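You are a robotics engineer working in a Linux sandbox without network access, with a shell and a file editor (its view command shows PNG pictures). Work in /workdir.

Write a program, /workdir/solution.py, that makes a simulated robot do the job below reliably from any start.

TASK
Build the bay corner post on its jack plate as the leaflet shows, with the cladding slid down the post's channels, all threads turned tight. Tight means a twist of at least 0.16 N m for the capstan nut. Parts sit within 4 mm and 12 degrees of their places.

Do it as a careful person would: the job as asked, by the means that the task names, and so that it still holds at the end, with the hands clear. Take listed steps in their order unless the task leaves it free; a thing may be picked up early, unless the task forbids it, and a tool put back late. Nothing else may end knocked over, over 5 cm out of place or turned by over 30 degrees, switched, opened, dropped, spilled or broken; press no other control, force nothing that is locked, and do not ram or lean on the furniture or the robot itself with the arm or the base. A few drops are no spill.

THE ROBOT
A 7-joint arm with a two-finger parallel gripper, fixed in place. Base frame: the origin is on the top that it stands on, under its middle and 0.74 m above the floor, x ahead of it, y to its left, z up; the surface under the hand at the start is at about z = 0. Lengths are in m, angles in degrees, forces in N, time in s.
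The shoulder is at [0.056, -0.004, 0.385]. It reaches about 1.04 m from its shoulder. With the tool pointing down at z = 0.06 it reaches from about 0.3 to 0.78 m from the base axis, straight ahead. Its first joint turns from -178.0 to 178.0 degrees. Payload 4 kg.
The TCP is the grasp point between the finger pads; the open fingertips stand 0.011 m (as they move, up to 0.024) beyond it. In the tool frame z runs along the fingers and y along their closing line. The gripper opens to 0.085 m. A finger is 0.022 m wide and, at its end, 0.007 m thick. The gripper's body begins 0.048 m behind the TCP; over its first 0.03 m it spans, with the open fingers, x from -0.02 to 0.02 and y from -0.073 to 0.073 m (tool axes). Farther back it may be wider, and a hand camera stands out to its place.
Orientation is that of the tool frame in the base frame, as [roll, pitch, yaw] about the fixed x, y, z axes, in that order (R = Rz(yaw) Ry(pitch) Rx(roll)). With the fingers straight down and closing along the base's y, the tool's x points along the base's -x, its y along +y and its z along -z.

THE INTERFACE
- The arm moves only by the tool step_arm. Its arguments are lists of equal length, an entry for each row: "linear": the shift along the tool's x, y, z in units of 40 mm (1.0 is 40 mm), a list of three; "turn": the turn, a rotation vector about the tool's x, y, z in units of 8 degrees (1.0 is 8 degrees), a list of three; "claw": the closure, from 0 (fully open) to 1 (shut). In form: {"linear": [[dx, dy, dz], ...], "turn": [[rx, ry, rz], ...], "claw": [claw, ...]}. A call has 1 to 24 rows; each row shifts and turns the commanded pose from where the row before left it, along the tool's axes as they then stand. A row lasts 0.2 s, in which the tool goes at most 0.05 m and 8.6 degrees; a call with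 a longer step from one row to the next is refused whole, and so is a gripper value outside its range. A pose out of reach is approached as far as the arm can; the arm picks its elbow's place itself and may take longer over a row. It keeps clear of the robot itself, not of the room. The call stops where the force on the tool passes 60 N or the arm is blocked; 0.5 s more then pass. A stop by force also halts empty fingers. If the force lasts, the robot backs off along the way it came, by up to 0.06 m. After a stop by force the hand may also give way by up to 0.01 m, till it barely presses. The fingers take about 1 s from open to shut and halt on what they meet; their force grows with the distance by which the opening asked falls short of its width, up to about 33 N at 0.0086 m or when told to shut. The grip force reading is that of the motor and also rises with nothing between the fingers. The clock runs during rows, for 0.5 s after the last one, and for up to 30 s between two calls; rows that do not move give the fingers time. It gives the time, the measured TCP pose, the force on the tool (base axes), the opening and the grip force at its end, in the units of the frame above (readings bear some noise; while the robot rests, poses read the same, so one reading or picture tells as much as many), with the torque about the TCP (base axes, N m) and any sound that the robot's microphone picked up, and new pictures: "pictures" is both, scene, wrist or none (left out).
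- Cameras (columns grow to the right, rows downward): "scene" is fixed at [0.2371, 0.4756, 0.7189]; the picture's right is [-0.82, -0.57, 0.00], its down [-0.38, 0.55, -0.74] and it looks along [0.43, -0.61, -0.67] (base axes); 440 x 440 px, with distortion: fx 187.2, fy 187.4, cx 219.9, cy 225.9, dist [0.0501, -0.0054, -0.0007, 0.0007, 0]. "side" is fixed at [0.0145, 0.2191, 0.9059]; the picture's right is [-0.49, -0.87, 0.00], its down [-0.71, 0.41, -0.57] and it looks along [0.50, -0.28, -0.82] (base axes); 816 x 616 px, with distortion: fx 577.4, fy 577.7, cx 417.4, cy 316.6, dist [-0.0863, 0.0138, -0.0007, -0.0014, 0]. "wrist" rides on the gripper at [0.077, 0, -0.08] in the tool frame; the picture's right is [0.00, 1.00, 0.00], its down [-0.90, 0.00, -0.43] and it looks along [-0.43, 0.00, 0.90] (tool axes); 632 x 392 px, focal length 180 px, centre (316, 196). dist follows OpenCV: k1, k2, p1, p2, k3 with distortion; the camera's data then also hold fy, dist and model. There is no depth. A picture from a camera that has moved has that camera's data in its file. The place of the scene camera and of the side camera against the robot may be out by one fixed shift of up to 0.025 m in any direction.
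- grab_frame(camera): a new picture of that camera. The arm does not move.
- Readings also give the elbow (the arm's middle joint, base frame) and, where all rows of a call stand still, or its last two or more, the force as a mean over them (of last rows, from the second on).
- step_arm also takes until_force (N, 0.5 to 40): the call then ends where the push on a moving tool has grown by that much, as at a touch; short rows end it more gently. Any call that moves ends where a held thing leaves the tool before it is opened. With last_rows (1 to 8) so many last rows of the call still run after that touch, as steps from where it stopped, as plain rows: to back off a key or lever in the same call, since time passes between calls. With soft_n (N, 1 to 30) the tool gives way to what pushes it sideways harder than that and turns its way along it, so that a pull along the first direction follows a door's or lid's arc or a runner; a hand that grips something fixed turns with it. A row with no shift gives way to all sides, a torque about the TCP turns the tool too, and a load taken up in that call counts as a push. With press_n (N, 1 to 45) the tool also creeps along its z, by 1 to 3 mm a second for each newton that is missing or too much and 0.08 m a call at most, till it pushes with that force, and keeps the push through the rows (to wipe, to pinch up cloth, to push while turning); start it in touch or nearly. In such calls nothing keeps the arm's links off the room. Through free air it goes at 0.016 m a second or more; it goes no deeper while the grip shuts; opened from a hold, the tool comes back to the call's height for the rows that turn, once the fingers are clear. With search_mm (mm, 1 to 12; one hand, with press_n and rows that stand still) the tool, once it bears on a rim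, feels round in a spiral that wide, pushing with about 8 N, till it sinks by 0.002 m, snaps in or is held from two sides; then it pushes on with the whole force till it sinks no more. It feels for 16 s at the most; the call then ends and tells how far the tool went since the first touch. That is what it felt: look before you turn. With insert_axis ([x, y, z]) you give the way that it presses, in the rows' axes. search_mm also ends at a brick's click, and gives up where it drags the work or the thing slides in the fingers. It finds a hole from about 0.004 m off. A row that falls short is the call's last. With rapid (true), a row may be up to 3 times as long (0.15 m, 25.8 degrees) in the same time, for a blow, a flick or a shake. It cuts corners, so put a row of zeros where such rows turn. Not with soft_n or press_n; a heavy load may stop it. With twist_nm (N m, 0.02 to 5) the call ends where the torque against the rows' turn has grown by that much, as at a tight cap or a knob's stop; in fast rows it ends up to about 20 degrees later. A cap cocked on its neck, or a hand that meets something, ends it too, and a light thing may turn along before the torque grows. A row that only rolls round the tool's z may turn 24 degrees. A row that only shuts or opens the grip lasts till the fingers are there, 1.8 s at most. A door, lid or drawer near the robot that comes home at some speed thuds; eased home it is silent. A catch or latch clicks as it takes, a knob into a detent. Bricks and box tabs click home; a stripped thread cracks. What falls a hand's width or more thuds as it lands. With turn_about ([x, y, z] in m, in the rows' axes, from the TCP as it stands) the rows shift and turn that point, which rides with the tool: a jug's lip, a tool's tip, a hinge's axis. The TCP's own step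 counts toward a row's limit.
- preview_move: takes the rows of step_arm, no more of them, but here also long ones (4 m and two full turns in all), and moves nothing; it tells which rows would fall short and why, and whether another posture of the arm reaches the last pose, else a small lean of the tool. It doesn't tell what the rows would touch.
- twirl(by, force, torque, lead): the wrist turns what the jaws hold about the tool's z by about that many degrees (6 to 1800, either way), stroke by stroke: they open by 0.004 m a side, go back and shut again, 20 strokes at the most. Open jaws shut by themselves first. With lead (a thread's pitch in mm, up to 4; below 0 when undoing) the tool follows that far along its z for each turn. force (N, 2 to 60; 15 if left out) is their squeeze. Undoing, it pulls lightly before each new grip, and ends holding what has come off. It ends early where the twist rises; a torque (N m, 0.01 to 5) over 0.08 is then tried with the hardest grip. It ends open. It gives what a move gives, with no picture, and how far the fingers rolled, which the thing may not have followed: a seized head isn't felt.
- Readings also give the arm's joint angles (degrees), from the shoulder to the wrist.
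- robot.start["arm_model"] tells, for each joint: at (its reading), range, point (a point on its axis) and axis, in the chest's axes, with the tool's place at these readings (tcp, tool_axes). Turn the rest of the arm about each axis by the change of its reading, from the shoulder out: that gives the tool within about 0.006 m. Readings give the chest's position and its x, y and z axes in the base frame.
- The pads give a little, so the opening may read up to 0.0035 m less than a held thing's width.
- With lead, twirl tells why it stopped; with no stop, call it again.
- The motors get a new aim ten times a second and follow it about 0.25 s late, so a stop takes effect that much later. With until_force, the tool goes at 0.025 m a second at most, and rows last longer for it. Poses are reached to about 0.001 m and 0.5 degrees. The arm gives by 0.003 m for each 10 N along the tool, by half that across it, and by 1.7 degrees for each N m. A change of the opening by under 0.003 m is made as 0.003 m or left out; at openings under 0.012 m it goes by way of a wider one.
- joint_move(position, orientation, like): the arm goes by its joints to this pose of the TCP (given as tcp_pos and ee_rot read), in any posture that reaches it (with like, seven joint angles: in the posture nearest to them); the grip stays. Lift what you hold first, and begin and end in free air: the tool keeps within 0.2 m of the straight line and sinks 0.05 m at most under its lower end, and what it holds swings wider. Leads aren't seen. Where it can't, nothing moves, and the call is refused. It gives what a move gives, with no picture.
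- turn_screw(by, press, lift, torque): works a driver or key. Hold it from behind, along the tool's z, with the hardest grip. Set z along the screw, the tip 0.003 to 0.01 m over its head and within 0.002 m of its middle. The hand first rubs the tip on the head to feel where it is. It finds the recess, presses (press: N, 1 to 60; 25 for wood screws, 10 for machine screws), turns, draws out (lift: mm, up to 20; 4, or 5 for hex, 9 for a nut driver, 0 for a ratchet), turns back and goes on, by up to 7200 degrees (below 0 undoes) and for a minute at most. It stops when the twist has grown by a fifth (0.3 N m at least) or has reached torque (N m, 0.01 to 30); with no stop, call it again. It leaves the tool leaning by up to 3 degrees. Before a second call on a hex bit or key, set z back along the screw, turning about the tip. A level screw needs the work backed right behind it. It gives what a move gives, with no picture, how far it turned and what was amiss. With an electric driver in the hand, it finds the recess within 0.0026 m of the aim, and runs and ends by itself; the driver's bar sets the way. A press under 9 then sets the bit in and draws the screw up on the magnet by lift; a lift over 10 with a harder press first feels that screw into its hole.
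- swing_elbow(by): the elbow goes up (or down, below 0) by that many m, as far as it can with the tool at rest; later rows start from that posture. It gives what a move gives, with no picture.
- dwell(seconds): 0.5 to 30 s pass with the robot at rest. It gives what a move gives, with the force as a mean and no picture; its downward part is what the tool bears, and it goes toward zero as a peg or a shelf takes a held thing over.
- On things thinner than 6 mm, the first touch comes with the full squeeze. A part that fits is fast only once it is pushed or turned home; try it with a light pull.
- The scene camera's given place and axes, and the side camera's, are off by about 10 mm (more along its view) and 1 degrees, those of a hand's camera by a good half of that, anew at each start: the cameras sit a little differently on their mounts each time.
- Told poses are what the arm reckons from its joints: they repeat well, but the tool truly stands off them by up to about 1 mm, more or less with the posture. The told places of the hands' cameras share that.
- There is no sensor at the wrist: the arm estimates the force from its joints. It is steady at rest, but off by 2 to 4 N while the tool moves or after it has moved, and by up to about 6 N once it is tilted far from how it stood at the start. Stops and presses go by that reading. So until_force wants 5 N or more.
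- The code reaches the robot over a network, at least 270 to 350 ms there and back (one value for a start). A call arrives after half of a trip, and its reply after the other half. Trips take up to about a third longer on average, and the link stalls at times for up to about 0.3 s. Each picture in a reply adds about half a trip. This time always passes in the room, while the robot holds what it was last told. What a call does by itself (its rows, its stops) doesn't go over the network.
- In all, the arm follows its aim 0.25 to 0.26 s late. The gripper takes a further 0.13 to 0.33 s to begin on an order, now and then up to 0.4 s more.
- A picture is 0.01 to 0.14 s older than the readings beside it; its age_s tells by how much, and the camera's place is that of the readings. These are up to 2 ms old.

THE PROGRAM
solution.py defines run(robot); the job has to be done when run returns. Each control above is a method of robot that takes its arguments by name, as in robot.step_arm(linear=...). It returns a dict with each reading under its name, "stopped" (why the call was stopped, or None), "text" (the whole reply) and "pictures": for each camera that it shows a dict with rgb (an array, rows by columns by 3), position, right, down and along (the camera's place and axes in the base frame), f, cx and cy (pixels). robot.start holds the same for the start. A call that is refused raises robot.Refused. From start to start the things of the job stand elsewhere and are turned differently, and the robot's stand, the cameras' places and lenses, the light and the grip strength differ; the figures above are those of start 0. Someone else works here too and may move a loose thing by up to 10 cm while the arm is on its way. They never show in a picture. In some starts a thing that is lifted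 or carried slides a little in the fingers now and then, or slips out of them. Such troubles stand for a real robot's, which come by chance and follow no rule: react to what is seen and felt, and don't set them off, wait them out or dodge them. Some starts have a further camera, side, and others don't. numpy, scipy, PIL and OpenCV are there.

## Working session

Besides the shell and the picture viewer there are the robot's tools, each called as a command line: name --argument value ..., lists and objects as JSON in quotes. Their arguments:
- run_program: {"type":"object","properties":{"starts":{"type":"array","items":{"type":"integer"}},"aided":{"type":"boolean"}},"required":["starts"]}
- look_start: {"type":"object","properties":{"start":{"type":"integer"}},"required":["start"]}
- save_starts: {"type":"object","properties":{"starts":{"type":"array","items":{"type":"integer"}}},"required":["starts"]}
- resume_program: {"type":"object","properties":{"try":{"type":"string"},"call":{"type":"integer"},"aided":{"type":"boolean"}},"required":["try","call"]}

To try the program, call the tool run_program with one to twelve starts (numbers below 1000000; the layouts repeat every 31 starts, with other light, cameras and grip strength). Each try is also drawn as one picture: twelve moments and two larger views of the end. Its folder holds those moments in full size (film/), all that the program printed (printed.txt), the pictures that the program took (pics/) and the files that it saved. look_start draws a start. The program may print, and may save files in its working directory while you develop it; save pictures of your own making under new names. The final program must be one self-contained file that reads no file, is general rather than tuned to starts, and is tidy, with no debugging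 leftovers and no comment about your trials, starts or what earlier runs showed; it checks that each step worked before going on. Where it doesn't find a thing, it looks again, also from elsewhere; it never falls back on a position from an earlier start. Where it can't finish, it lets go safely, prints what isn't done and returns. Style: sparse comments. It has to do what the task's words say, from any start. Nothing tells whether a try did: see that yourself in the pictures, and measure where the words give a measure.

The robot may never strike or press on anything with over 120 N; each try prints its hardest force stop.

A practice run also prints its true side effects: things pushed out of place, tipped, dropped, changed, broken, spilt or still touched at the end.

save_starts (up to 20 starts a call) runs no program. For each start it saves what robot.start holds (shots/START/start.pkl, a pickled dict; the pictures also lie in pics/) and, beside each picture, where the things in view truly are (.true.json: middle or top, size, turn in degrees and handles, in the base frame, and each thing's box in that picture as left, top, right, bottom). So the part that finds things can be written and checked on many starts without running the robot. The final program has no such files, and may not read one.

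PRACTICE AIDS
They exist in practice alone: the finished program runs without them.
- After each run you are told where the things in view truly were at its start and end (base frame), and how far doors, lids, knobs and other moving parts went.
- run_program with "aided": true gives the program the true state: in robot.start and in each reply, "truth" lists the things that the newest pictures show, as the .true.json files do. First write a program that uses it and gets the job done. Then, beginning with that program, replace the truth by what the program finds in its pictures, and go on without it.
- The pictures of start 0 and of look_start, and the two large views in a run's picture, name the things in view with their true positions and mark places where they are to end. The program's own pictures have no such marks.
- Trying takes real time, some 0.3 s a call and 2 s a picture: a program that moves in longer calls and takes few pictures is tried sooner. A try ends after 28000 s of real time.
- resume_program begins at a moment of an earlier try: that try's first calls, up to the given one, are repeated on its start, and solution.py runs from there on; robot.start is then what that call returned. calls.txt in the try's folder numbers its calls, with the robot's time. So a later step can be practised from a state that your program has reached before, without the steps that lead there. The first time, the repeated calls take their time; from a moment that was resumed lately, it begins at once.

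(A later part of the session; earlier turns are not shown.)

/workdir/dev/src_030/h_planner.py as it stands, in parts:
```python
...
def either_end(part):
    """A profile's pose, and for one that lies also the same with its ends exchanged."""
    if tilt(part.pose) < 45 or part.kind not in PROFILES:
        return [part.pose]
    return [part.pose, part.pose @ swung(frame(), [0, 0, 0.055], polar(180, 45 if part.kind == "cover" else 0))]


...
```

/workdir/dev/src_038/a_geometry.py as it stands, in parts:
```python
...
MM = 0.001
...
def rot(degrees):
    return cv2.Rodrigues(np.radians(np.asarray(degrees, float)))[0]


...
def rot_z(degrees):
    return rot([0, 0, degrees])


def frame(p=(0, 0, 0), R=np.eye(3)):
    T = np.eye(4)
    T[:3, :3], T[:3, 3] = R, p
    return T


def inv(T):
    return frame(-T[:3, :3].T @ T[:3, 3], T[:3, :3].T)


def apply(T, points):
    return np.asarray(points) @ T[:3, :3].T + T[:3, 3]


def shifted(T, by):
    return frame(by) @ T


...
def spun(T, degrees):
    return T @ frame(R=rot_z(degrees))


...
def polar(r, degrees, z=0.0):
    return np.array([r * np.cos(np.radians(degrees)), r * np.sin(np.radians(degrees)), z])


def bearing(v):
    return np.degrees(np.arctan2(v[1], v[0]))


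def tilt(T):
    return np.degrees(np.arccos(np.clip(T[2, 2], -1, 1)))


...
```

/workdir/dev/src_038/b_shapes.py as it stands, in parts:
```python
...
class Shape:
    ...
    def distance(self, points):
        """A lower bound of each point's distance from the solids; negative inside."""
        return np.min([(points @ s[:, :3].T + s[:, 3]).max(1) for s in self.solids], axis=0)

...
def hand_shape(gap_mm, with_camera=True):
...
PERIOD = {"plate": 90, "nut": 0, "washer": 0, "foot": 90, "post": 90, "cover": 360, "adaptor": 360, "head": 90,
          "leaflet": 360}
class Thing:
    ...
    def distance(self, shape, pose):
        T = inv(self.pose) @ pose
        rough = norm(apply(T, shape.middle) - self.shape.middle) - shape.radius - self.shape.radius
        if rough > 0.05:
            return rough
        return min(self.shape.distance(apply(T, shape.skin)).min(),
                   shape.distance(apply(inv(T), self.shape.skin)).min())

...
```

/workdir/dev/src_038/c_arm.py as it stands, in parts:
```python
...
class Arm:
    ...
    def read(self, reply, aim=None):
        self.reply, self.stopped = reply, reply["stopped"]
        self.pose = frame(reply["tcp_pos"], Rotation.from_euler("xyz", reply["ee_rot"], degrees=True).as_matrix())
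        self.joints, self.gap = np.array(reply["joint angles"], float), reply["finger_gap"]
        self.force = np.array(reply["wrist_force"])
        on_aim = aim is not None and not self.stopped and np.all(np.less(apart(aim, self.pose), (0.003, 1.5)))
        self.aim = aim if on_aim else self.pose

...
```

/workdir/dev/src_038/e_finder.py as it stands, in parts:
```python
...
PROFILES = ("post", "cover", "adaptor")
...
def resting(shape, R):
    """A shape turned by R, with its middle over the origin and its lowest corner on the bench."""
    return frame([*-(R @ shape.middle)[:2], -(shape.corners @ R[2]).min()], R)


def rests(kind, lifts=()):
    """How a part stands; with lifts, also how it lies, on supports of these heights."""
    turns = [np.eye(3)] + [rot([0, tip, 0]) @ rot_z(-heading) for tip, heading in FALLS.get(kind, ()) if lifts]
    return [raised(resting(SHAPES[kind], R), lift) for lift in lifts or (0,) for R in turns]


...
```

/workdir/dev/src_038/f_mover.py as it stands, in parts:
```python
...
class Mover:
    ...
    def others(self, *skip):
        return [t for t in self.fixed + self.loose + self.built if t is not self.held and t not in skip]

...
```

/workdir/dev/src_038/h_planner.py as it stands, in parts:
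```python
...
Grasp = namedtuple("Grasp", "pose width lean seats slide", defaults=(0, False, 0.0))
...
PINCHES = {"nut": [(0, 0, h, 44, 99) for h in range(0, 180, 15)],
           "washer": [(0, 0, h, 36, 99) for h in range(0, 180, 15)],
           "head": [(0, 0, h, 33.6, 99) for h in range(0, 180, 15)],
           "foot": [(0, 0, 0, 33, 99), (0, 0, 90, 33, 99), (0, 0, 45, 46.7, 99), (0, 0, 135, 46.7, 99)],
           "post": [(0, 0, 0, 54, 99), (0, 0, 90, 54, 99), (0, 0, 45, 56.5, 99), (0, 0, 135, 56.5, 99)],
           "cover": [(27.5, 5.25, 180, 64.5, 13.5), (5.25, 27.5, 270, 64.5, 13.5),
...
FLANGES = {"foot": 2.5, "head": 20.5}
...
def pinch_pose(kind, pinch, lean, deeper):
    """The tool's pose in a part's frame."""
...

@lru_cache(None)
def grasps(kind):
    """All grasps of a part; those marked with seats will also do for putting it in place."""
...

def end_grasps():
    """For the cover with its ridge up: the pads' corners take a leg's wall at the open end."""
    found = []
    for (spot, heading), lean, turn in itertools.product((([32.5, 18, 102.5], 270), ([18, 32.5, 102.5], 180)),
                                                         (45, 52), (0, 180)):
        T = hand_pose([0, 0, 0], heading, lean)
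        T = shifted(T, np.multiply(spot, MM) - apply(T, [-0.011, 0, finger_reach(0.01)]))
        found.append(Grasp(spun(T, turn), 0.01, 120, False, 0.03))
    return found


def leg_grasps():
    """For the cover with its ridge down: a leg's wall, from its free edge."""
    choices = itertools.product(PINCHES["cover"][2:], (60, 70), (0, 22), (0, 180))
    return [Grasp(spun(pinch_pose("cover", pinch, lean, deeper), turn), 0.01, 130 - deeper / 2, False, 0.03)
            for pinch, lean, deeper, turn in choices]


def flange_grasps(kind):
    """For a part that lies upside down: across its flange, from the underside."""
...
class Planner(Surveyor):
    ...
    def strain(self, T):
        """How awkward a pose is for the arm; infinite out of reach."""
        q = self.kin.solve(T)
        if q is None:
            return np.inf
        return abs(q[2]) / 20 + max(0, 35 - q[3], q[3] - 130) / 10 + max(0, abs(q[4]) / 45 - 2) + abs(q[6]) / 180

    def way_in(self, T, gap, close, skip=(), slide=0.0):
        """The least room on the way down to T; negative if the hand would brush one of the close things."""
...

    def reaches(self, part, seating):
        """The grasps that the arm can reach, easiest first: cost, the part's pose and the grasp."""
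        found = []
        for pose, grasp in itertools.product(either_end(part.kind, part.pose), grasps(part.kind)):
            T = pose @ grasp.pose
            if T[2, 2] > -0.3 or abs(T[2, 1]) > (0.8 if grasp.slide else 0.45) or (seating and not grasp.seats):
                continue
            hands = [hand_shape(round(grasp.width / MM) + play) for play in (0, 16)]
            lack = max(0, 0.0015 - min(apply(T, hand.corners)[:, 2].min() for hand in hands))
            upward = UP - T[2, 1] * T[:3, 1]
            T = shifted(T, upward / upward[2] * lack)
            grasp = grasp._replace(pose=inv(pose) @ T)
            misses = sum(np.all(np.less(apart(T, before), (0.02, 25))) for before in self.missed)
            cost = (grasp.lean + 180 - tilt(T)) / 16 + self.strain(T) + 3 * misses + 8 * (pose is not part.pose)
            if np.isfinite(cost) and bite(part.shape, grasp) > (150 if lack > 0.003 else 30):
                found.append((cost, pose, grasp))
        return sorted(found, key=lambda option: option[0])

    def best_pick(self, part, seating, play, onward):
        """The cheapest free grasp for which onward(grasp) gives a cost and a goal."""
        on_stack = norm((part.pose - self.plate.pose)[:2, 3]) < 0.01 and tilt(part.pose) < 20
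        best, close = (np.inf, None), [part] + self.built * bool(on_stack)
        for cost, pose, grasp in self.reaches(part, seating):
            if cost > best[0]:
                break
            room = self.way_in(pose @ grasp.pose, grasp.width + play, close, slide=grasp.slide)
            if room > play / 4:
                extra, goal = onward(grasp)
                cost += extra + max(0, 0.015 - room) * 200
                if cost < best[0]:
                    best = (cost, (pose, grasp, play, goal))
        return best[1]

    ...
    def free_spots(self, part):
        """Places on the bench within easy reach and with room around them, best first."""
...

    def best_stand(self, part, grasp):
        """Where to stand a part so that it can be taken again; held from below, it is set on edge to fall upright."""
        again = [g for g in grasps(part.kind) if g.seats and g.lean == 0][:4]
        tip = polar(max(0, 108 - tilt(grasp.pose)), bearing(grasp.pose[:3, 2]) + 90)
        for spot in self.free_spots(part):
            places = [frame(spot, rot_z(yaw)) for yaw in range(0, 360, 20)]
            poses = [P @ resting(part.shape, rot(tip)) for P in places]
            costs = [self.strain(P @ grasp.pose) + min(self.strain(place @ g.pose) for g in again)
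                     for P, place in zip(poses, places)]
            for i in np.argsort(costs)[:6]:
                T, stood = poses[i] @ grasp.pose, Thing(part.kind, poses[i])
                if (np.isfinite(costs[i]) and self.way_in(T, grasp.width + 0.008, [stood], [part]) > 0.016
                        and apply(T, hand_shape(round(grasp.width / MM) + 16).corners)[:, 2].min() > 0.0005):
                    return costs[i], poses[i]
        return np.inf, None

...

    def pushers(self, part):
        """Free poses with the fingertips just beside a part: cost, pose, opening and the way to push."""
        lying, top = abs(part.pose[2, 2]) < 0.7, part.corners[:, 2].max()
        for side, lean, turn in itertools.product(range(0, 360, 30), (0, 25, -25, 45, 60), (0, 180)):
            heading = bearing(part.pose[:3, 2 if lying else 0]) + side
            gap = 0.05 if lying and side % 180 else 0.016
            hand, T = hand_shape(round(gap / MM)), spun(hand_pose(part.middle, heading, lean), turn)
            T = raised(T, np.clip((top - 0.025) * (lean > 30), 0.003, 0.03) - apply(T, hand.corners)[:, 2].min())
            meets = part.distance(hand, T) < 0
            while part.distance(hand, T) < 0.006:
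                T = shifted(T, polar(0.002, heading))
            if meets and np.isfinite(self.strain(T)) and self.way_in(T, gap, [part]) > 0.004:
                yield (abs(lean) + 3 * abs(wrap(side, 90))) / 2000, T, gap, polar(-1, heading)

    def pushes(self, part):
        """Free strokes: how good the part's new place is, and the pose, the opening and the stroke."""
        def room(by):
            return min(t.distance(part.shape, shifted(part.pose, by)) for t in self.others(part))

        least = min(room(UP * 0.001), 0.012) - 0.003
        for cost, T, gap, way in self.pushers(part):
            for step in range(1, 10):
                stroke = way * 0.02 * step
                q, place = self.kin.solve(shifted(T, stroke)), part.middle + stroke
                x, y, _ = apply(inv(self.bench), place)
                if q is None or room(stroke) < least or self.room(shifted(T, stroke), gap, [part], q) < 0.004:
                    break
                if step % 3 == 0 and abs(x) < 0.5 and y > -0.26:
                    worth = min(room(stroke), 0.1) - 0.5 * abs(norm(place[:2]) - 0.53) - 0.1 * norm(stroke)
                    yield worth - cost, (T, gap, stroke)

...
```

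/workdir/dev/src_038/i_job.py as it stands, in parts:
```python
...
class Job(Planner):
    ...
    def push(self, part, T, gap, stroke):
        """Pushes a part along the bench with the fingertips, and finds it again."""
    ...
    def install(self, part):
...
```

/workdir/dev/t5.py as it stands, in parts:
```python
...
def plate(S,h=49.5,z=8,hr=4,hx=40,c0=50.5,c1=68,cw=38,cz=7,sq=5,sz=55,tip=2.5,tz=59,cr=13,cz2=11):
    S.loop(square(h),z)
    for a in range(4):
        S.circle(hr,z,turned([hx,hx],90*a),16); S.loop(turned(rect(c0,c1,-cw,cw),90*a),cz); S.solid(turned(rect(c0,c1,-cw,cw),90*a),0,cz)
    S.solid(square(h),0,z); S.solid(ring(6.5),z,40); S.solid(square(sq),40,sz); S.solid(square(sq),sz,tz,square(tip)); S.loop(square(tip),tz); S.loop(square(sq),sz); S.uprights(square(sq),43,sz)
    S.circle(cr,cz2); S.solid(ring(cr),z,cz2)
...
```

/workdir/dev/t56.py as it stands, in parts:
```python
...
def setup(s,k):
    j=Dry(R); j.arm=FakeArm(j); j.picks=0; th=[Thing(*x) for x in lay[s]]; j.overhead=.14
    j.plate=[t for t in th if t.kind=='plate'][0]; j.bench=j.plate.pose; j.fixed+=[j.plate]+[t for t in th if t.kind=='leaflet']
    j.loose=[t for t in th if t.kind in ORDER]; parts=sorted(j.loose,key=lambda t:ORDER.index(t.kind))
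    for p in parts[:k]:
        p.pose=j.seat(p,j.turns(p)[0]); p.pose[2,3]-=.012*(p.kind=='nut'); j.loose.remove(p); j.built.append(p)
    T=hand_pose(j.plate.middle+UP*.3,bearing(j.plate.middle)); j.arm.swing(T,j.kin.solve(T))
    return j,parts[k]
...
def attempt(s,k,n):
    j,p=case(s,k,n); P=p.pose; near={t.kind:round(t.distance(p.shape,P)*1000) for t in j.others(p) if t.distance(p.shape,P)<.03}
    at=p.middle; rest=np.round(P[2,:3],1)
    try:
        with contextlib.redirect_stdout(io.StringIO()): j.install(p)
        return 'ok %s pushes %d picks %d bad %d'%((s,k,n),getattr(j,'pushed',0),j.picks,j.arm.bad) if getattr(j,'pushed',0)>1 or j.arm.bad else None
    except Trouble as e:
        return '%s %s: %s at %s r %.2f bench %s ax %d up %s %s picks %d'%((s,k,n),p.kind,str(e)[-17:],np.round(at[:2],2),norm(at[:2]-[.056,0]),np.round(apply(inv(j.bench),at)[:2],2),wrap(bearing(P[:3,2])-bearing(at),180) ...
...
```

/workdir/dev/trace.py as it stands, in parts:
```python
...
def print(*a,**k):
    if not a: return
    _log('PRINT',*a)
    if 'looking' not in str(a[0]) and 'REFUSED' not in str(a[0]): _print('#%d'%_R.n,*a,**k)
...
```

run_program --starts '[312,313,314,315,316,317,318,319,320,321,322,323]'

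```text
start 312: the program ran to its end; ended at 795 s after 279 calls; force stops 0; side effects: none; picture: runs/038_start312/film.png
truly, at the start (base frame, m): thrust washer middle [0.602, -0.11, 0.004], turned 166.0 degrees; post foot middle [0.36, 0.062, 0.015], turned 45.0 degrees; corner post middle [0.438, 0.213, 0.055], turned 8.0 degrees; frame adaptor middle [0.548, 0.112, 0.055], turned 32.0 degrees; frame adaptor middle [0.471, -0.192, 0.055], turned 58.0 degrees; corner cover middle [0.332, 0.234, 0.055], turned 43.0 degrees; post head middle [0.697, -0.315, 0.02], turned 52.0 degrees; capstan nut middle [0.892, -0.166, 0.009], turned 91.0 degrees; leaflet middle [0.729, 0.151, 0.133], turned -42.0 degrees; jack plate middle [0.502, -0.064, 0.03], turned -45.0 degrees
truly, at the end (base frame, m): thrust washer middle [0.503, -0.063, 0.036], turned 166.0 degrees; post foot middle [0.502, -0.064, 0.055], turned -46.0 degrees; corner post middle [0.502, -0.063, 0.101], turned -46.0 degrees; frame adaptor middle [0.524, -0.087, 0.101], turned -46.0 degrees; frame adaptor middle [0.524, -0.041, 0.101], turned 44.0 degrees; corner cover middle [0.494, -0.063, 0.101], turned 134.0 degrees; post head middle [0.502, -0.063, 0.158], turned 44.0 degrees; capstan nut middle [0.502, -0.064, 0.023], turned 120.0 degrees; jack plate middle [0.502, -0.064, 0.03], turned -46.0 degrees; leaflet middle [0.729, 0.151, 0.133], turned -42.0 degrees
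The post is built.

start 313: the program ran to its end; ended at 739 s after 254 calls; force stops 0; side effects: none; picture: runs/038_start313/film.png
truly, at the start (base frame, m): thrust washer middle [0.38, 0.066, 0.004], turned -4.0 degrees; post foot middle [0.381, 0.335, 0.015], turned 79.0 degrees; corner post middle [0.374, 0.594, 0.055], turned -83.0 degrees; frame adaptor middle [0.453, 0.081, 0.055], turned -93.0 degrees; frame adaptor middle [0.447, -0.129, 0.055], turned -121.0 degrees; corner cover middle [0.125, 0.424, 0.055], turned -79.0 degrees; post head middle [0.327, -0.127, 0.02], turned 92.0 degrees; capstan nut middle [0.175, -0.092, 0.009], turned 28.0 degrees; leaflet middle [0.625, 0.22, 0.133], turned -88.0 degrees; jack plate middle [0.31, 0.2, 0.03], turned -90.0 degrees
truly, at the end (base frame, m): thrust washer middle [0.31, 0.2, 0.036], turned 142.0 degrees; post foot middle [0.31, 0.2, 0.055], turned 0.0 degrees; corner post middle [0.309, 0.2, 0.101], turned -180.0 degrees; frame adaptor middle [0.31, 0.168, 0.101], turned -89.0 degrees; frame adaptor middle [0.341, 0.2, 0.101], turned 1.0 degrees; corner cover middle [0.304, 0.205, 0.101], turned 91.0 degrees; post head middle [0.31, 0.201, 0.158], turned -180.0 degrees; capstan nut middle [0.31, 0.2, 0.023], turned -30.0 degrees; jack plate middle [0.31, 0.2, 0.03], turned -90.0 degrees; leaflet middle [0.625, 0.22, 0.133], turned -88.0 degrees
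The post is built.

start 314: the program ran to its end; ended at 644 s after 230 calls; force stops 0; side effects: none; picture: runs/038_start314/film.png
truly, at the start (base frame, m): thrust washer middle [0.441, 0.229, 0.004], turned -21.0 degrees; post foot middle [0.616, -0.039, 0.015], turned 23.0 degrees; corner post middle [0.76, 0.23, 0.055], turned -127.0 degrees; frame adaptor middle [0.538, -0.133, 0.055], turned 76.0 degrees; frame adaptor middle [0.462, -0.039, 0.055], turned 3.0 degrees; corner cover middle [0.704, 0.133, 0.055], turned -43.0 degrees; post head middle [0.301, -0.043, 0.02], turned -175.0 degrees; capstan nut middle [0.587, 0.205, 0.009], turned -120.0 degrees; leaflet middle [0.795, -0.109, 0.133], turned -136.0 degrees
truly, at the end (base frame, m): thrust washer middle [0.538, 0.099, 0.036], turned -51.0 degrees; post foot middle [0.538, 0.099, 0.055], turned 45.0 degrees; corner post middle [0.539, 0.099, 0.101], turned -135.0 degrees; frame adaptor middle [0.562, 0.076, 0.101], turned -45.0 degrees; frame adaptor middle [0.516, 0.076, 0.101], turned -136.0 degrees; corner cover middle [0.539, 0.107, 0.101], turned 45.0 degrees; post head middle [0.54, 0.099, 0.158], turned -135.0 degrees; capstan nut middle [0.537, 0.099, 0.023], turned -151.0 degrees; jack plate middle [0.537, 0.099, 0.03], turned -136.0 degrees; leaflet middle [0.795, -0.109, 0.133], turned -136.0 degrees
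The post is built.

start 315: the program ran to its end; ended at 817 s after 279 calls; force stops 0; side effects: none; picture: runs/038_start315/film.png
truly, at the start (base frame, m): thrust washer middle [0.594, -0.141, 0.004], turned -136.0 degrees; post foot middle [0.391, -0.131, 0.015], turned 170.0 degrees; corner post middle [0.436, 0.217, 0.055], turned 74.0 degrees; frame adaptor middle [0.733, -0.072, 0.055], turned -87.0 degrees; frame adaptor middle [0.632, -0.2, 0.055], turned -94.0 degrees; corner cover middle [0.579, 0.033, 0.055], turned 81.0 degrees; post head middle [0.629, -0.388, 0.02], turned 38.0 degrees; capstan nut middle [0.814, -0.151, 0.009], turned -163.0 degrees; jack plate middle [0.502, -0.064, 0.03], turned -45.0 degrees; leaflet middle [0.766, 0.113, 0.133], turned -45.0 degrees
truly, at the end (base frame, m): thrust washer middle [0.502, -0.064, 0.036], turned -44.0 degrees; post foot middle [0.501, -0.064, 0.055], turned 135.0 degrees; corner post middle [0.501, -0.064, 0.101], turned -45.0 degrees; frame adaptor middle [0.524, -0.087, 0.101], turned -45.0 degrees; frame adaptor middle [0.523, -0.042, 0.101], turned 45.0 degrees; corner cover middle [0.493, -0.064, 0.101], turned 135.0 degrees; post head middle [0.501, -0.065, 0.158], turned 45.0 degrees; capstan nut middle [0.502, -0.064, 0.023], turned -134.0 degrees; jack plate middle [0.502, -0.064, 0.03], turned -46.0 degrees; leaflet middle [0.766, 0.113, 0.133], turned -45.0 degrees
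the cover slipped out of the fingers; looking for it
The post is built.

start 316: the program ran to its end; ended at 624 s after 162 calls; force stops 0; side effects: none; picture: runs/038_start316/film.png
truly, at the start (base frame, m): thrust washer middle [0.607, 0.15, 0.004], turned -47.0 degrees; post foot middle [0.72, 0.486, 0.015], turned -129.0 degrees; corner post middle [0.694, 0.214, 0.055], turned -167.0 degrees; frame adaptor middle [0.489, 0.023, 0.055], turned 133.0 degrees; frame adaptor middle [0.485, -0.126, 0.055], turned -116.0 degrees; corner cover middle [0.839, 0.398, 0.055], turned -41.0 degrees; post head middle [0.38, 0.029, 0.02], turned -55.0 degrees; capstan nut middle [0.504, 0.123, 0.009], turned 108.0 degrees; leaflet middle [0.777, 0.029, 0.133], turned -134.0 degrees; jack plate middle [0.537, 0.241, 0.03], turned -135.0 degrees
truly, at the end (base frame, m): thrust washer middle [0.538, 0.241, 0.036], turned -7.0 degrees; post foot middle [0.537, 0.24, 0.055], turned -135.0 degrees; corner post middle [0.693, 0.144, 0.027], turned 157.0 degrees; frame adaptor middle [0.489, 0.023, 0.055], turned 133.0 degrees; frame adaptor middle [0.485, -0.126, 0.055], turned -116.0 degrees; corner cover middle [0.839, 0.398, 0.055], turned -41.0 degrees; post head middle [0.38, 0.029, 0.02], turned -55.0 degrees; capstan nut middle [0.537, 0.241, 0.023], turned 103.0 degrees; leaflet middle [0.782, 0.024, 0.133], turned -133.0 degrees; jack plate middle [0.537, 0.241, 0.03], turned -136.0 degrees
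the foot slipped out of the fingers; looking for it
the post slipped out of the fingers; looking for it
Stopped: the post cannot be gripped. Not fitted: post, cover, adaptor, adaptor, head

start 317: the program ran to its end; ended at 705 s after 241 calls; force stops 0; side effects: none; picture: runs/038_start317/film.png
truly, at the start (base frame, m): thrust washer middle [0.55, -0.129, 0.004], turned 33.0 degrees; post foot middle [0.651, 0.199, 0.015], turned 24.0 degrees; corner post middle [0.756, 0.381, 0.055], turned -98.0 degrees; frame adaptor middle [0.437, 0.046, 0.055], turned -43.0 degrees; frame adaptor middle [0.397, -0.174, 0.055], turned 16.0 degrees; corner cover middle [0.466, 0.257, 0.055], turned -39.0 degrees; post head middle [0.489, -0.054, 0.02], turned -152.0 degrees; capstan nut middle [0.748, 0.089, 0.009], turned -141.0 degrees; jack plate middle [0.537, 0.099, 0.03], turned -135.0 degrees; leaflet middle [0.793, -0.097, 0.133], turned -134.0 degrees
truly, at the end (base frame, m): thrust washer middle [0.538, 0.099, 0.036], turned 27.0 degrees; post foot middle [0.537, 0.098, 0.055], turned 44.0 degrees; corner post middle [0.537, 0.098, 0.101], turned -46.0 degrees; frame adaptor middle [0.515, 0.075, 0.101], turned -135.0 degrees; frame adaptor middle [0.559, 0.075, 0.101], turned -45.0 degrees; corner cover middle [0.537, 0.104, 0.101], turned 44.0 degrees; post head middle [0.538, 0.098, 0.158], turned -136.0 degrees; capstan nut middle [0.537, 0.099, 0.023], turned -169.0 degrees; jack plate middle [0.537, 0.099, 0.03], turned -136.0 degrees; leaflet middle [0.793, -0.097, 0.133], turned -134.0 degrees
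The post is built.

start 318: the program ran to its end; ended at 704 s after 249 calls; force stops 0; side effects: none; picture: runs/038_start318/film.png
truly, at the start (base frame, m): thrust washer middle [0.363, -0.115, 0.004], turned -14.0 degrees; post foot middle [0.483, 0.017, 0.015], turned 94.0 degrees; corner post middle [0.577, 0.306, 0.055], turned -75.0 degrees; frame adaptor middle [0.569, -0.058, 0.055], turned -101.0 degrees; frame adaptor middle [0.394, -0.04, 0.055], turned 170.0 degrees; corner cover middle [0.69, 0.467, 0.055], turned 143.0 degrees; post head middle [0.232, -0.196, 0.02], turned 145.0 degrees; capstan nut middle [0.396, 0.193, 0.009], turned -136.0 degrees; leaflet middle [0.757, -0.087, 0.133], turned -137.0 degrees; jack plate middle [0.537, 0.17, 0.03], turned -135.0 degrees
truly, at the end (base frame, m): thrust washer middle [0.537, 0.17, 0.036], turned 82.0 degrees; post foot middle [0.537, 0.17, 0.055], turned 135.0 degrees; corner post middle [0.536, 0.17, 0.101], turned -45.0 degrees; frame adaptor middle [0.559, 0.147, 0.101], turned -45.0 degrees; frame adaptor middle [0.513, 0.147, 0.101], turned -135.0 degrees; corner cover middle [0.535, 0.177, 0.101], turned 45.0 degrees; post head middle [0.537, 0.17, 0.158], turned -136.0 degrees; capstan nut middle [0.537, 0.17, 0.023], turned -136.0 degrees; jack plate middle [0.537, 0.17, 0.03], turned -136.0 degrees; leaflet middle [0.757, -0.087, 0.133], turned -137.0 degrees
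the foot has moved; looking for it
The post is built.

start 319: the program ran to its end; ended at 762 s after 264 calls; force stops 0; side effects: none; picture: runs/038_start319/film.png
truly, at the start (base frame, m): thrust washer middle [0.541, -0.094, 0.004], turned -64.0 degrees; post foot middle [0.684, 0.075, 0.015], turned -56.0 degrees; corner post middle [0.887, 0.284, 0.055], turned -144.0 degrees; frame adaptor middle [0.378, 0.085, 0.055], turned 152.0 degrees; frame adaptor middle [0.51, 0.069, 0.055], turned -51.0 degrees; corner cover middle [0.644, 0.388, 0.055], turned -30.0 degrees; post head middle [0.368, -0.141, 0.02], turned 157.0 degrees; capstan nut middle [0.391, -0.017, 0.009], turned -145.0 degrees; leaflet middle [0.861, -0.048, 0.133], turned -135.0 degrees
truly, at the end (base frame, m): thrust washer middle [0.609, 0.17, 0.036], turned -34.0 degrees; post foot middle [0.609, 0.17, 0.055], turned -45.0 degrees; corner post middle [0.609, 0.169, 0.101], turned -136.0 degrees; frame adaptor middle [0.632, 0.146, 0.101], turned -46.0 degrees; frame adaptor middle [0.586, 0.147, 0.101], turned -136.0 degrees; corner cover middle [0.61, 0.177, 0.101], turned 44.0 degrees; post head middle [0.609, 0.169, 0.158], turned -136.0 degrees; capstan nut middle [0.608, 0.17, 0.023], turned -129.0 degrees; jack plate middle [0.608, 0.17, 0.03], turned -136.0 degrees; leaflet middle [0.861, -0.048, 0.133], turned -135.0 degrees
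the nut has moved; looking for it
The post is built.

start 320: the program ran to its end; ended at 705 s after 255 calls; force stops 0; side effects: none; picture: runs/038_start320/film.png
truly, at the start (base frame, m): thrust washer middle [0.622, -0.061, 0.004], turned -125.0 degrees; post foot middle [0.505, 0.163, 0.015], turned -141.0 degrees; corner post middle [0.307, 0.342, 0.055], turned -12.0 degrees; frame adaptor middle [0.648, 0.023, 0.055], turned -24.0 degrees; frame adaptor middle [0.533, 0.03, 0.055], turned -110.0 degrees; corner cover middle [0.336, 0.106, 0.055], turned -37.0 degrees; post head middle [0.746, -0.224, 0.02], turned -20.0 degrees; capstan nut middle [0.483, -0.073, 0.009], turned 62.0 degrees; jack plate middle [0.431, 0.007, 0.03], turned -45.0 degrees
truly, at the end (base frame, m): thrust washer middle [0.432, 0.007, 0.036], turned -158.0 degrees; post foot middle [0.431, 0.007, 0.055], turned -136.0 degrees; corner post middle [0.432, 0.008, 0.101], turned -46.0 degrees; frame adaptor middle [0.454, 0.03, 0.101], turned 45.0 degrees; frame adaptor middle [0.455, -0.015, 0.101], turned -46.0 degrees; corner cover middle [0.425, 0.008, 0.101], turned 134.0 degrees; post head middle [0.433, 0.008, 0.158], turned -46.0 degrees; capstan nut middle [0.431, 0.007, 0.023], turned 121.0 degrees; jack plate middle [0.431, 0.007, 0.03], turned -46.0 degrees; leaflet middle [0.707, 0.214, 0.133], turned -43.0 degrees
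The post is built.

start 321: the program ran to its end; ended at 727 s after 238 calls; force stops 0; side effects: none; picture: runs/038_start321/film.png
truly, at the start (base frame, m): thrust washer middle [0.431, -0.069, 0.004], turned 155.0 degrees; post foot middle [0.693, 0.271, 0.015], turned -52.0 degrees; corner post middle [0.849, 0.242, 0.055], turned 20.0 degrees; frame adaptor middle [0.635, 0.016, 0.055], turned 31.0 degrees; frame adaptor middle [0.726, 0.053, 0.055], turned 112.0 degrees; corner cover middle [0.72, 0.149, 0.055], turned -130.0 degrees; post head middle [0.339, -0.007, 0.02], turned 5.0 degrees; capstan nut middle [0.446, 0.106, 0.009], turned -128.0 degrees; leaflet middle [0.779, -0.112, 0.133], turned -130.0 degrees
truly, at the end (base frame, m): thrust washer middle [0.573, 0.134, 0.036], turned -176.0 degrees; post foot middle [0.573, 0.134, 0.055], turned -46.0 degrees; corner post middle [0.574, 0.134, 0.101], turned 44.0 degrees; frame adaptor middle [0.596, 0.111, 0.101], turned -46.0 degrees; frame adaptor middle [0.551, 0.112, 0.101], turned -136.0 degrees; corner cover middle [0.574, 0.142, 0.101], turned 44.0 degrees; post head middle [0.575, 0.134, 0.158], turned 43.0 degrees; capstan nut middle [0.573, 0.135, 0.023], turned -125.0 degrees; jack plate middle [0.573, 0.135, 0.03], turned -136.0 degrees; leaflet middle [0.779, -0.112, 0.133], turned -130.0 degrees
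The post is built.

start 322: the program ran to its end; ended at 992 s after 321 calls; force stops 0; side effects: none; picture: runs/038_start322/film.png
truly, at the start (base frame, m): thrust washer middle [0.7, 0.008, 0.004], turned 127.0 degrees; post foot middle [0.393, 0.348, 0.015], turned 48.0 degrees; corner post middle [0.057, 0.32, 0.055], turned -45.0 degrees; frame adaptor middle [0.517, 0.154, 0.055], turned -121.0 degrees; frame adaptor middle [0.708, 0.461, 0.055], turned -176.0 degrees; corner cover middle [0.16, 0.188, 0.055], turned -46.0 degrees; post head middle [0.719, 0.265, 0.02], turned -161.0 degrees; capstan nut middle [0.505, 0.265, 0.009], turned -175.0 degrees; leaflet middle [0.368, 0.537, 0.133], turned 2.0 degrees; jack plate middle [0.4, 0.21, 0.03], turned 0.0 degrees
truly, at the end (base frame, m): thrust washer middle [0.4, 0.21, 0.036], turned 157.0 degrees; post foot middle [0.4, 0.21, 0.055], turned -1.0 degrees; corner post middle [0.4, 0.209, 0.101], turned -91.0 degrees; frame adaptor middle [0.432, 0.209, 0.101], turned 0.0 degrees; frame adaptor middle [0.401, 0.242, 0.101], turned 89.0 degrees; corner cover middle [0.395, 0.204, 0.101], turned 179.0 degrees; post head middle [0.4, 0.21, 0.158], turned 179.0 degrees; capstan nut middle [0.4, 0.21, 0.023], turned 157.0 degrees; jack plate middle [0.4, 0.21, 0.03], turned 0.0 degrees; leaflet middle [0.368, 0.537, 0.133], turned 2.0 degrees
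the nut has moved; looking for it
the nut has moved; looking for it
the foot slipped out of the fingers; looking for it
The post is built.

start 323: the program ran to its end; ended at 943 s after 320 calls; force stops 0; side effects: none; picture: runs/038_start323/film.png
truly, at the start (base frame, m): thrust washer middle [0.661, -0.146, 0.004], turned 104.0 degrees; post foot middle [0.232, 0.272, 0.015], turned -56.0 degrees; corner post middle [0.047, 0.34, 0.055], turned -174.0 degrees; frame adaptor middle [0.325, 0.062, 0.055], turned -21.0 degrees; frame adaptor middle [0.465, 0.136, 0.055], turned -37.0 degrees; corner cover middle [0.375, 0.311, 0.055], turned -149.0 degrees; post head middle [0.489, -0.12, 0.02], turned -166.0 degrees; capstan nut middle [0.515, 0.077, 0.009], turned 66.0 degrees; leaflet middle [0.515, 0.416, 0.133], turned -47.0 degrees; jack plate middle [0.29, 0.148, 0.03], turned -45.0 degrees
truly, at the end (base frame, m): thrust washer middle [0.29, 0.149, 0.036], turned 157.0 degrees; post foot middle [0.29, 0.148, 0.055], turned -134.0 degrees; corner post middle [0.29, 0.148, 0.101], turned 136.0 degrees; frame adaptor middle [0.311, 0.171, 0.101], turned 47.0 degrees; frame adaptor middle [0.313, 0.126, 0.101], turned -44.0 degrees; corner cover middle [0.282, 0.148, 0.101], turned 136.0 degrees; post head middle [0.29, 0.149, 0.158], turned -134.0 degrees; capstan nut middle [0.29, 0.148, 0.023], turned 96.0 degrees; jack plate middle [0.29, 0.148, 0.03], turned -46.0 degrees; leaflet middle [0.515, 0.416, 0.133], turned -47.0 degrees
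the adaptor slipped out of the fingers; looking for it
the cover slipped out of the fingers; looking for it
The post is built.
```

View /workdir/runs/038_start316/film.png

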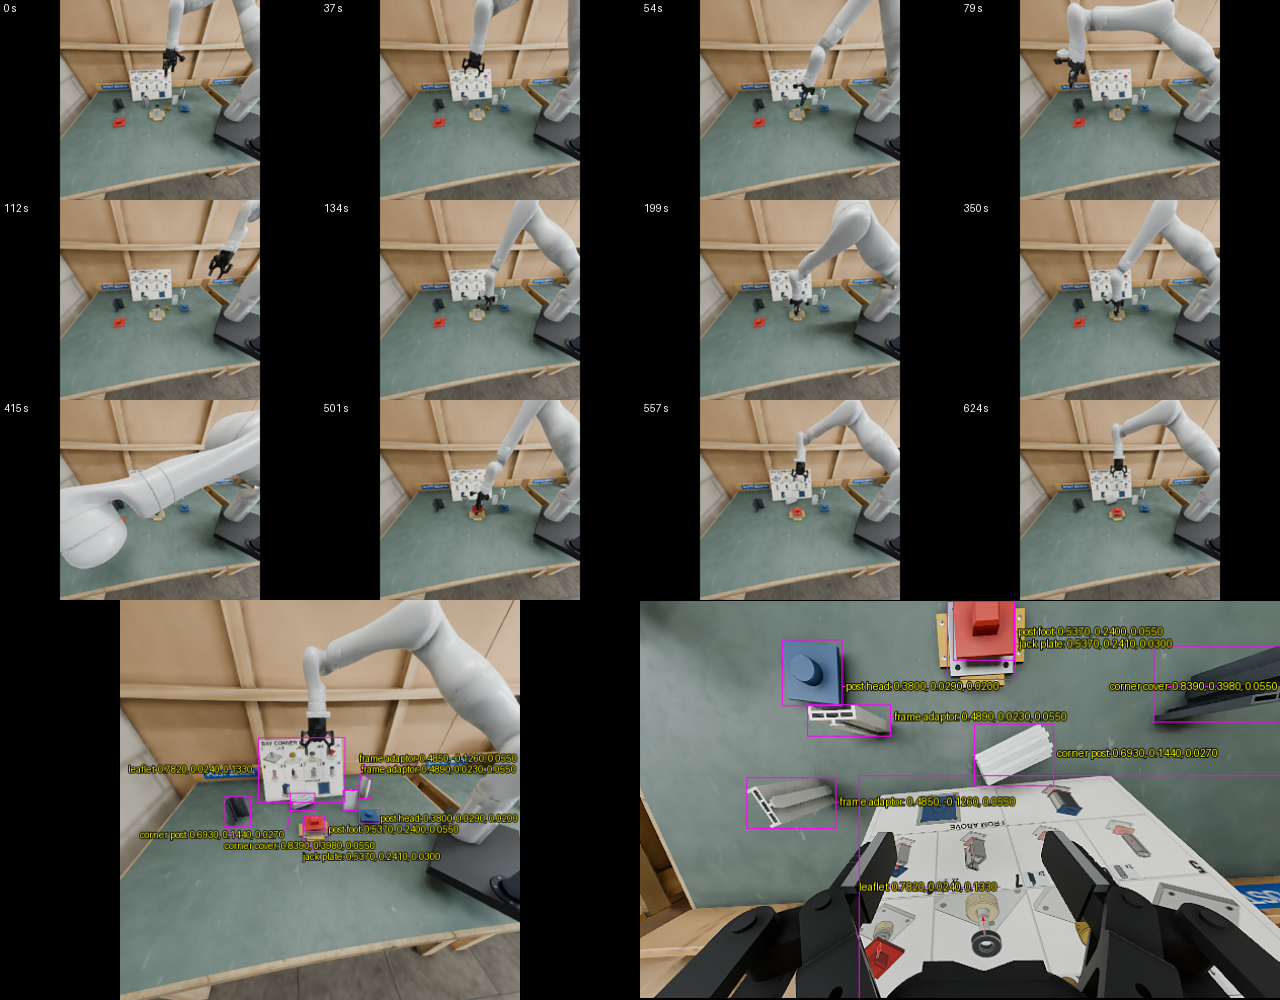

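```bash
cd /workdir; cp solution.py dev/solution_038_clean.py; ls runs/038_start316/pics | grep wrist.png | tail -12; tail -32 runs/038_start316/calls.txt
```

```text
146_wrist.png
149_wrist.png
154_wrist.png
159_wrist.png
161_wrist.png
163_wrist.png
173_wrist.png
178_wrist.png
181_wrist.png
183_wrist.png
185_wrist.png
188_wrist.png
131 512.0 s step_arm
132 514.5 s joint_move
133 516.8 s joint_move
134 517.1 s grab_frame
135 519.0 s step_arm
136 519.3 s grab_frame
137 522.2 s step_arm
138 522.5 s grab_frame
139 523.8 s step_arm
140 525.9 s step_arm
141 528.3 s step_arm
142 529.9 s step_arm
143 531.9 s step_arm
144 533.4 s step_arm
145 538.3 s joint_move
146 539.6 s step_arm
147 540.0 s grab_frame
148 541.9 s step_arm
149 546.0 s joint_move
150 550.1 s joint_move
151 551.3 s step_arm
152 551.6 s grab_frame
153 557.0 s joint_move
154 557.4 s grab_frame
155 576.8 s joint_move
156 577.1 s grab_frame
157 582.0 s joint_move
158 582.3 s grab_frame
159 590.3 s joint_move
160 590.6 s grab_frame
161 621.8 s step_arm
162 623.6 s step_arm
```

```bash
cd /workdir/dev; export OMP_NUM_THREADS=1; cat > t82.py <<'E'
from t56 import *
def scene():
    j,p=setup(316%31,3)
    p.pose=frame([.693,.144,0],rot_z(-113))@resting(p.shape,rot([0,90,0]))
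    lf=j.fixed[2]
    return j,p
if __name__=='__main__':
    j,p=scene(); print(p.middle,[(t.kind,round(1000*t.distance(p.shape,p.pose))) for t in j.others(p)], j.fixed[2].middle)
    Rr=j.reaches(p,False); print('reaches',len(Rr))
    for cost,pose,g in Rr[:30]:
        T=pose@g.pose
        print('  %.1f lean %d w %d tilt %d dir %d camside %d'%(cost,g.lean,g.width*1000,180-tilt(T),bearing(T[:3,2]),bearing(T[:3,0])),'way',[round(j.way_in(T,g.width+pl,[p],slide=g.slide),4) for pl in (.016,.008)],[(t.kind,round(1000*t.distance(hand_shape(round(g.width*1000+8)),T))) for t in j.others(p) if t.distance(hand_shape(round(g.width*1000+8)),T)<.01])
    P=list(j.pushers(p)); print('pushers',len(P))
    for c,T,gap,way in P: print('  ',round(180-tilt(T)),gap,round(bearing(way)),np.round(T[:3,3],3))
    print('pushes',len(list(j.pushes(p))))
E
python3 t82.py
```

```text
[0.69 0.14 0.03] [('stand', 251), ('plate', 65), ('leaflet', 5), ('adaptor', 114), ('adaptor', 217), ('cover', 161), ('head', 214), ('nut', 98), ('washer', 103), ('foot', 64)] [0.78 0.03 0.13]
reaches 14
  5.3 lean 49 w 54 tilt 30 dir 67 camside -113 way [np.float64(-0.0133), np.float64(-0.0107)] [('leaflet', -12)]
  5.4 lean 59 w 54 tilt 20 dir 67 camside 67 way [np.float64(-0.0101), np.float64(-0.0077)] [('leaflet', -9)]
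  5.4 lean 59 w 54 tilt 20 dir 67 camside -113 way [np.float64(-0.0101), np.float64(-0.0077)] [('leaflet', -9)]
  5.6 lean 49 w 54 tilt 30 dir 67 camside 67 way [np.float64(-0.0133), np.float64(-0.0107)] [('leaflet', -12)]
  5.8 lean 20 w 54 tilt 70 dir 66 camside 67 way [np.float64(-0.063), np.float64(-0.063)] [('leaflet', -38)]
  5.8 lean 40 w 54 tilt 50 dir 66 camside -113 way [np.float64(-0.0355), np.float64(-0.0355)] [('leaflet', -37)]
  5.9 lean 50 w 54 tilt 40 dir 66 camside -113 way [np.float64(-0.0232), np.float64(-0.0204)] [('leaflet', -22)]
  5.9 lean 30 w 54 tilt 60 dir 67 camside 67 way [np.float64(-0.0421), np.float64(-0.0421)] [('leaflet', -28)]
  6.0 lean 60 w 54 tilt 30 dir 67 camside -113 way [np.float64(-0.0201), np.float64(-0.0175)] [('leaflet', -19)]
  6.1 lean 40 w 54 tilt 50 dir 66 camside 67 way [np.float64(-0.0261), np.float64(-0.0231)] [('leaflet', -25)]
  6.1 lean 70 w 54 tilt 20 dir 67 camside -113 way [np.float64(-0.017), np.float64(-0.0145)] [('leaflet', -16)]
  6.1 lean 70 w 54 tilt 20 dir 67 camside 67 way [np.float64(-0.017), np.float64(-0.0145)] [('leaflet', -16)]
  6.3 lean 60 w 54 tilt 30 dir 67 camside 67 way [np.float64(-0.0201), np.float64(-0.0175)] [('leaflet', -19)]
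  6.3 lean 50 w 54 tilt 40 dir 66 camside 67 way [np.float64(-0.0232), np.float64(-0.0204)] [('leaflet', -22)]
pushers 38
   0 0.016 -113 [0.72 0.22 0.03]
   0 0.016 -113 [0.72 0.22 0.03]
   25 0.016 -113 [0.73 0.23 0.03]
   25 0.016 -113 [0.77 0.32 0.03]
   45 0.016 -113 [0.73 0.23 0.05]
   45 0.016 -113 [0.78 0.34 0.05]
   60 0.016 -113 [0.77 0.32 0.05]
   0 0.05 -83 [0.68 0.22 0.02]
   0 0.05 -83 [0.68 0.22 0.02]
   25 0.05 -83 [0.68 0.24 0.03]
   25 0.05 -83 [0.67 0.33 0.03]
   25 0.05 -83 [0.68 0.22 0.03]
   25 0.05 -83 [0.68 0.22 0.03]
   45 0.05 -83 [0.68 0.24 0.05]
   45 0.05 -83 [0.67 0.35 0.05]
   60 0.05 -83 [0.67 0.34 0.05]
   0 0.05 -53 [0.65 0.21 0.02]
   0 0.05 -53 [0.65 0.21 0.02]
   25 0.05 -53 [0.64 0.21 0.03]
   25 0.05 -53 [0.64 0.21 0.03]
   25 0.05 -53 [0.65 0.2  0.03]
   25 0.05 -53 [0.65 0.2  0.03]
   0 0.05 -23 [0.64 0.17 0.02]
   0 0.05 -23 [0.64 0.17 0.02]
   25 0.05 -23 [0.64 0.17 0.03]
   25 0.05 -23 [0.64 0.17 0.03]
   25 0.05 -23 [0.64 0.17 0.03]
   0 0.05 7 [0.61 0.13 0.02]
   0 0.05 7 [0.61 0.13 0.02]
   25 0.05 7 [0.61 0.13 0.03]
   25 0.05 7 [0.61 0.13 0.03]
   25 0.05 7 [0.62 0.14 0.03]
   25 0.05 7 [0.62 0.14 0.03]
   45 0.05 7 [0.51 0.12 0.05]
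   0 0.05 37 [0.63 0.1  0.02]
   0 0.05 37 [0.63 0.1  0.02]
   25 0.05 37 [0.62 0.09 0.03]
   25 0.05 37 [0.63 0.1  0.03]
pushes 0
```

```bash
cd /workdir/dev; export OMP_NUM_THREADS=1; cat > t83.py <<'E'
"toppled profiles that slide until they touch something: t83.py half seed [casefile]"
import t56
from t56 import *
def case(s,k,n):
    j,p=setup(s,k); rng=np.random.default_rng([s,k,n,7]); home=p.middle*[1,1,0]
    RS=rests(p.kind,(0,))[1:]
    while True:
        a=home+(j.plate.middle*[1,1,0]-home)*rng.uniform()*(rng.uniform()<.35)
        d=rng.uniform(0,360); far=rng.uniform(.06,.13); R0=RS[rng.integers(len(RS))]
        R0=frame(R=rot_z(d+rng.normal(0,25)))@R0
        for r in np.arange(far,.03,-.002):
            at=a+polar(r,d); P=shifted(R0,at)
            if min(t.distance(p.shape,P) for t in j.others(p))>0.0005: break
        else: continue
        x,y,_=apply(inv(j.bench),at)
        if abs(x)<.56 and -.32<y<.36: break
    p.pose=P; return j,p
t56.case=case
if __name__=='__main__':
    if len(sys.argv)>3: C=eval(open(sys.argv[3]).read())
    else: C=[(s,k,n+10*int(sys.argv[2])) for s in sorted(lay) for k in range(3,7) for n in range(3)]
    C=C[int(sys.argv[1])::2]; bad=0
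    for c in C:
        r=attempt(*c)
        if r and not r.startswith('ok'): bad+=1; print(r,flush=True)
    print('failed',bad,'of',len(C))
E
time (python3 t83.py 0 0 > o0.txt 2>&1 & python3 t83.py 1 0 > o1.txt 2>&1; wait); cat o0.txt o1.txt | cut -c1-190
```

```text
(6, 4, 1) cover: cannot be gripped at [0.91 0.33] r 0.92 bench [-0.33  0.2 ] ax 63 up [-1.  0.  0.] {} picks 0
(11, 3, 2) post: cannot be gripped at [0.88 0.16] r 0.84 bench [-0.23  0.2 ] ax 44 up [-1.  0.  0.] {'leaflet': 6} picks 0
failed 2 of 186
(11, 3, 1) post: cannot be gripped at [0.95 0.3 ] r 0.94 bench [-0.38  0.15] ax 37 up [-0.7 -0.7  0. ] {} picks 0
(12, 3, 1) post: cannot be gripped at [0.1  0.26] r 0.26 bench [-0.3   0.05] ax -74 up [-0.7 -0.7  0. ] {'stand': 10, 'cover': 1} picks 1
failed 2 of 186
real	5m46.744s
user	10m55.010s
sys	0m16.043s
```

```bash
cd /workdir; diff -rq src dev/src_038; python3 - <<'E'
def sub(p,a,b):
    s=open(p).read(); assert s.count(a)==1,(p,a,s.count(a)); open(p,'w').write(s.replace(a,b))
p='src/h_planner.py'
sub(p,'''        for cost, T, gap, way in self.pushers(part):
            for step in range(1, 10):
                stroke = way * 0.02 * step
''','''        for (cost, T, gap, heading), skew in itertools.product(self.pushers(part), (0, 25, -25)):
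            for step in range(1, 10):
                stroke = polar(0.02 * step, heading + skew)
''')
sub(p,'''                    yield worth - cost, (T, gap, stroke)''','''                    yield worth - cost - abs(skew) / 1000, (T, gap, stroke)''')
sub(p,'''T, gap, polar(-1, heading)''','''T, gap, heading + 180''')
sub(p,'''cost, pose, opening and the way to push."""''','''cost, pose, opening and the heading to push in."""''')
E
cd dev; export OMP_NUM_THREADS=1; cat > t84.py <<'E'
from t82 import *
import time
j,p=scene(); t=time.process_time()
for n in ('plan_pushing','plan_laying'):
    if hasattr(j,n):
        r=getattr(j,n)(p); print(n,bool(r),'%.1f s'%(time.process_time()-t), r and n=='plan_pushing' and (np.round(r[0][:3,3],3),r[1],np.round(r[2],3))); t=time.process_time()
j.install(p); print('installed',j.picks,getattr(j,'pushed',0))
E
python3 t84.py; echo "[(6,4,1),(11,3,2),(11,3,1),(12,3,1)]" > c83.txt; python3 t83.py 0 0 c83.txt & python3 t83.py 1 0 c83.txt; wait
```

```text
plan_pushing True 14.6 s (array([0.72, 0.22, 0.03]), 0.016, array([-0.13, -0.12,  0.  ]))
the post had to be pushed into the open; looking for it
installed 2 1
(6, 4, 1) cover: cannot be gripped at [0.91 0.33] r 0.92 bench [-0.33  0.2 ] ax 63 up [-1.  0.  0.] {} picks 0
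(11, 3, 1) post: cannot be gripped at [0.95 0.3 ] r 0.94 bench [-0.38  0.15] ax 37 up [-0.7 -0.7  0. ] {} picks 0
failed 2 of 2
failed 0 of 2
```

```bash
cd /workdir; python3 - <<'E'
def sub(p,a,b):
    s=open(p).read(); assert s.count(a)==1,(p,a,s.count(a)); open(p,'w').write(s.replace(a,b))
p='src/h_planner.py'
a=open(p).read()
old=a[a.index('@lru_cache(None)\ndef grasps(kind)'):a.index('def end_grasps')]
sub(p,old,'''def pinch_grasps(kind, leans, depths):
    """The pinches that leave the hand clear of the part; those marked with seats also do for putting it in place."""
    part = Thing(kind, frame())
    for pinch, lean, deeper, turn in itertools.product(PINCHES[kind], leans, depths, (0, 180)):
        T, width = spun(pinch_pose(kind, pinch, lean, deeper), turn), pinch[3]
        if deeper and abs(lean) < 30:
            continue
        if min(part.distance(hand_shape(round(width) + gap), T) for gap in (3, 16)) > 0.0005:
            by_corners = kind in ("foot", "post") and pinch[2] % 90 != 0
            seats = (abs(lean) <= (0 if kind == "nut" else 30) and not deeper and width > 20
                     and not (turn and PERIOD[kind] == 360) and not by_corners)
            yield Grasp(T, width * MM, abs(lean) - deeper / 2 + 25 * by_corners, seats)


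@lru_cache(None)
def grasps(kind):
    """The grasps by which a part can be stood upright."""
    if kind in PROFILES:
        return [*pinch_grasps(kind, range(-70, 71, 10), (0, 22)), *(end_grasps() + leg_grasps()) * (kind == "cover")]
    return [*pinch_grasps(kind, range(-50, 51, 10), (0,)), *(flange_grasps(kind) if kind in FLANGES else [])]


@lru_cache(None)
def side_grasps(kind):
    """For a profile that lies: grasps from its side, which only do for laying it elsewhere."""
    return list(pinch_grasps(kind, (-120, -105, -90, 90, 105, 120), (0, 20, 40))) if kind in PROFILES else []


''')
sub(p,'''    def reaches(self, part, seating):
        """The grasps that the arm can reach, easiest first: cost, the part's pose and the grasp."""''','''    def reaches(self, part, choices):
        """Of these grasps, those that the arm can reach, easiest first: cost, the part's pose and the grasp."""''')
sub(p,'''either_end(part.kind, part.pose), grasps(part.kind)):''','''either_end(part.kind, part.pose), choices):''')
sub(p,''' or (seating and not grasp.seats):''',''':''')
sub(p,'''    def best_pick(self, part, seating, play, onward):
        """The cheapest free grasp for which onward(grasp) gives a cost and a goal."""''','''    def best_pick(self, part, choices, play, onward):
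        """The cheapest free grasp for which onward(part, grasp) gives a cost and a goal."""''')
sub(p,'''self.reaches(part, seating):''','''self.reaches(part, choices):''')
sub(p,'''extra, goal = onward(grasp)''','''extra, goal = onward(part, grasp)''')
a=open(p).read()
old=a[a.index('    def best_stand('):a.index('    def pushers(')]
sub(p,old,'''    def best_place(self, part, grasp, attitude):
        """Where to set a part down in this attitude, so that it can be taken again."""
        again = [g for g in grasps(part.kind) if g.seats and g.lean == 0][:4]
        for spot in self.free_spots(part):
            places = [frame(spot, rot_z(yaw)) for yaw in range(0, 360, 20)]
            poses = [P @ resting(part.shape, attitude) for P in places]
            costs = [self.strain(P @ grasp.pose) + min(self.strain(place @ g.pose) for g in again)
                     for P, place in zip(poses, places)]
            for i in np.argsort(costs)[:6]:
                T, stood = poses[i] @ grasp.pose, Thing(part.kind, poses[i])
                if (np.isfinite(costs[i]) and self.way_in(T, grasp.width + 0.008, [stood], [part]) > 0.016
                        and apply(T, hand_shape(round(grasp.width / MM) + 16).corners)[:, 2].min() > 0.0005):
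                    return costs[i], poses[i]
        return np.inf, None

    def best_stand(self, part, grasp):
        """Where to stand a part; held from below, it is set on edge to fall upright."""
        return self.best_place(part, grasp, rot(polar(max(0, 108 - tilt(grasp.pose)), bearing(grasp.pose[:3, 2]) + 90)))

    def best_lay(self, part, grasp):
        """Where to lay a profile, with the side up by which it is held."""
        side = -grasp.pose[:3, 2] if PERIOD[part.kind] < 360 else part.pose[2, :3]
        return self.best_place(part, grasp, rot([0, -90, 0]) @ rot_z(-bearing(side)))

    def plan_seating(self, part):
        return self.best_pick(part, [g for g in grasps(part.kind) if g.seats], 0.016, self.best_seat)

    def plan_shifting(self, part):
        return (self.best_pick(part, grasps(part.kind), 0.016, self.best_stand)
                or self.best_pick(part, grasps(part.kind), 0.008, self.best_stand))

    def plan_laying(self, part):
        return self.best_pick(part, side_grasps(part.kind), 0.01, self.best_lay)

''')
E
grep -n "def shift" -A 14 src/i_job.py
```

```text
183:    def shift(self, parts):
184-        """Stands the first of these parts that can be gripped in a better place, or else pushes the first."""
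185-        for part in parts:
186-            plan = self.plan_shifting(part)
187-            if plan:
188-                self.pick(part, *plan[:3])
189-                return self.stand(part, plan[3])
190-        plan = self.plan_pushing(parts[0])
191-        if not plan:
192-            raise Trouble(f"the {parts[0].kind} cannot be gripped")
193-        self.push(parts[0], *plan)
194-
195-    def put_back(self):
196-        """Stands the held part on a free spot or where it came from; failing both, sets it down where it is."""
197-        part = self.held
```

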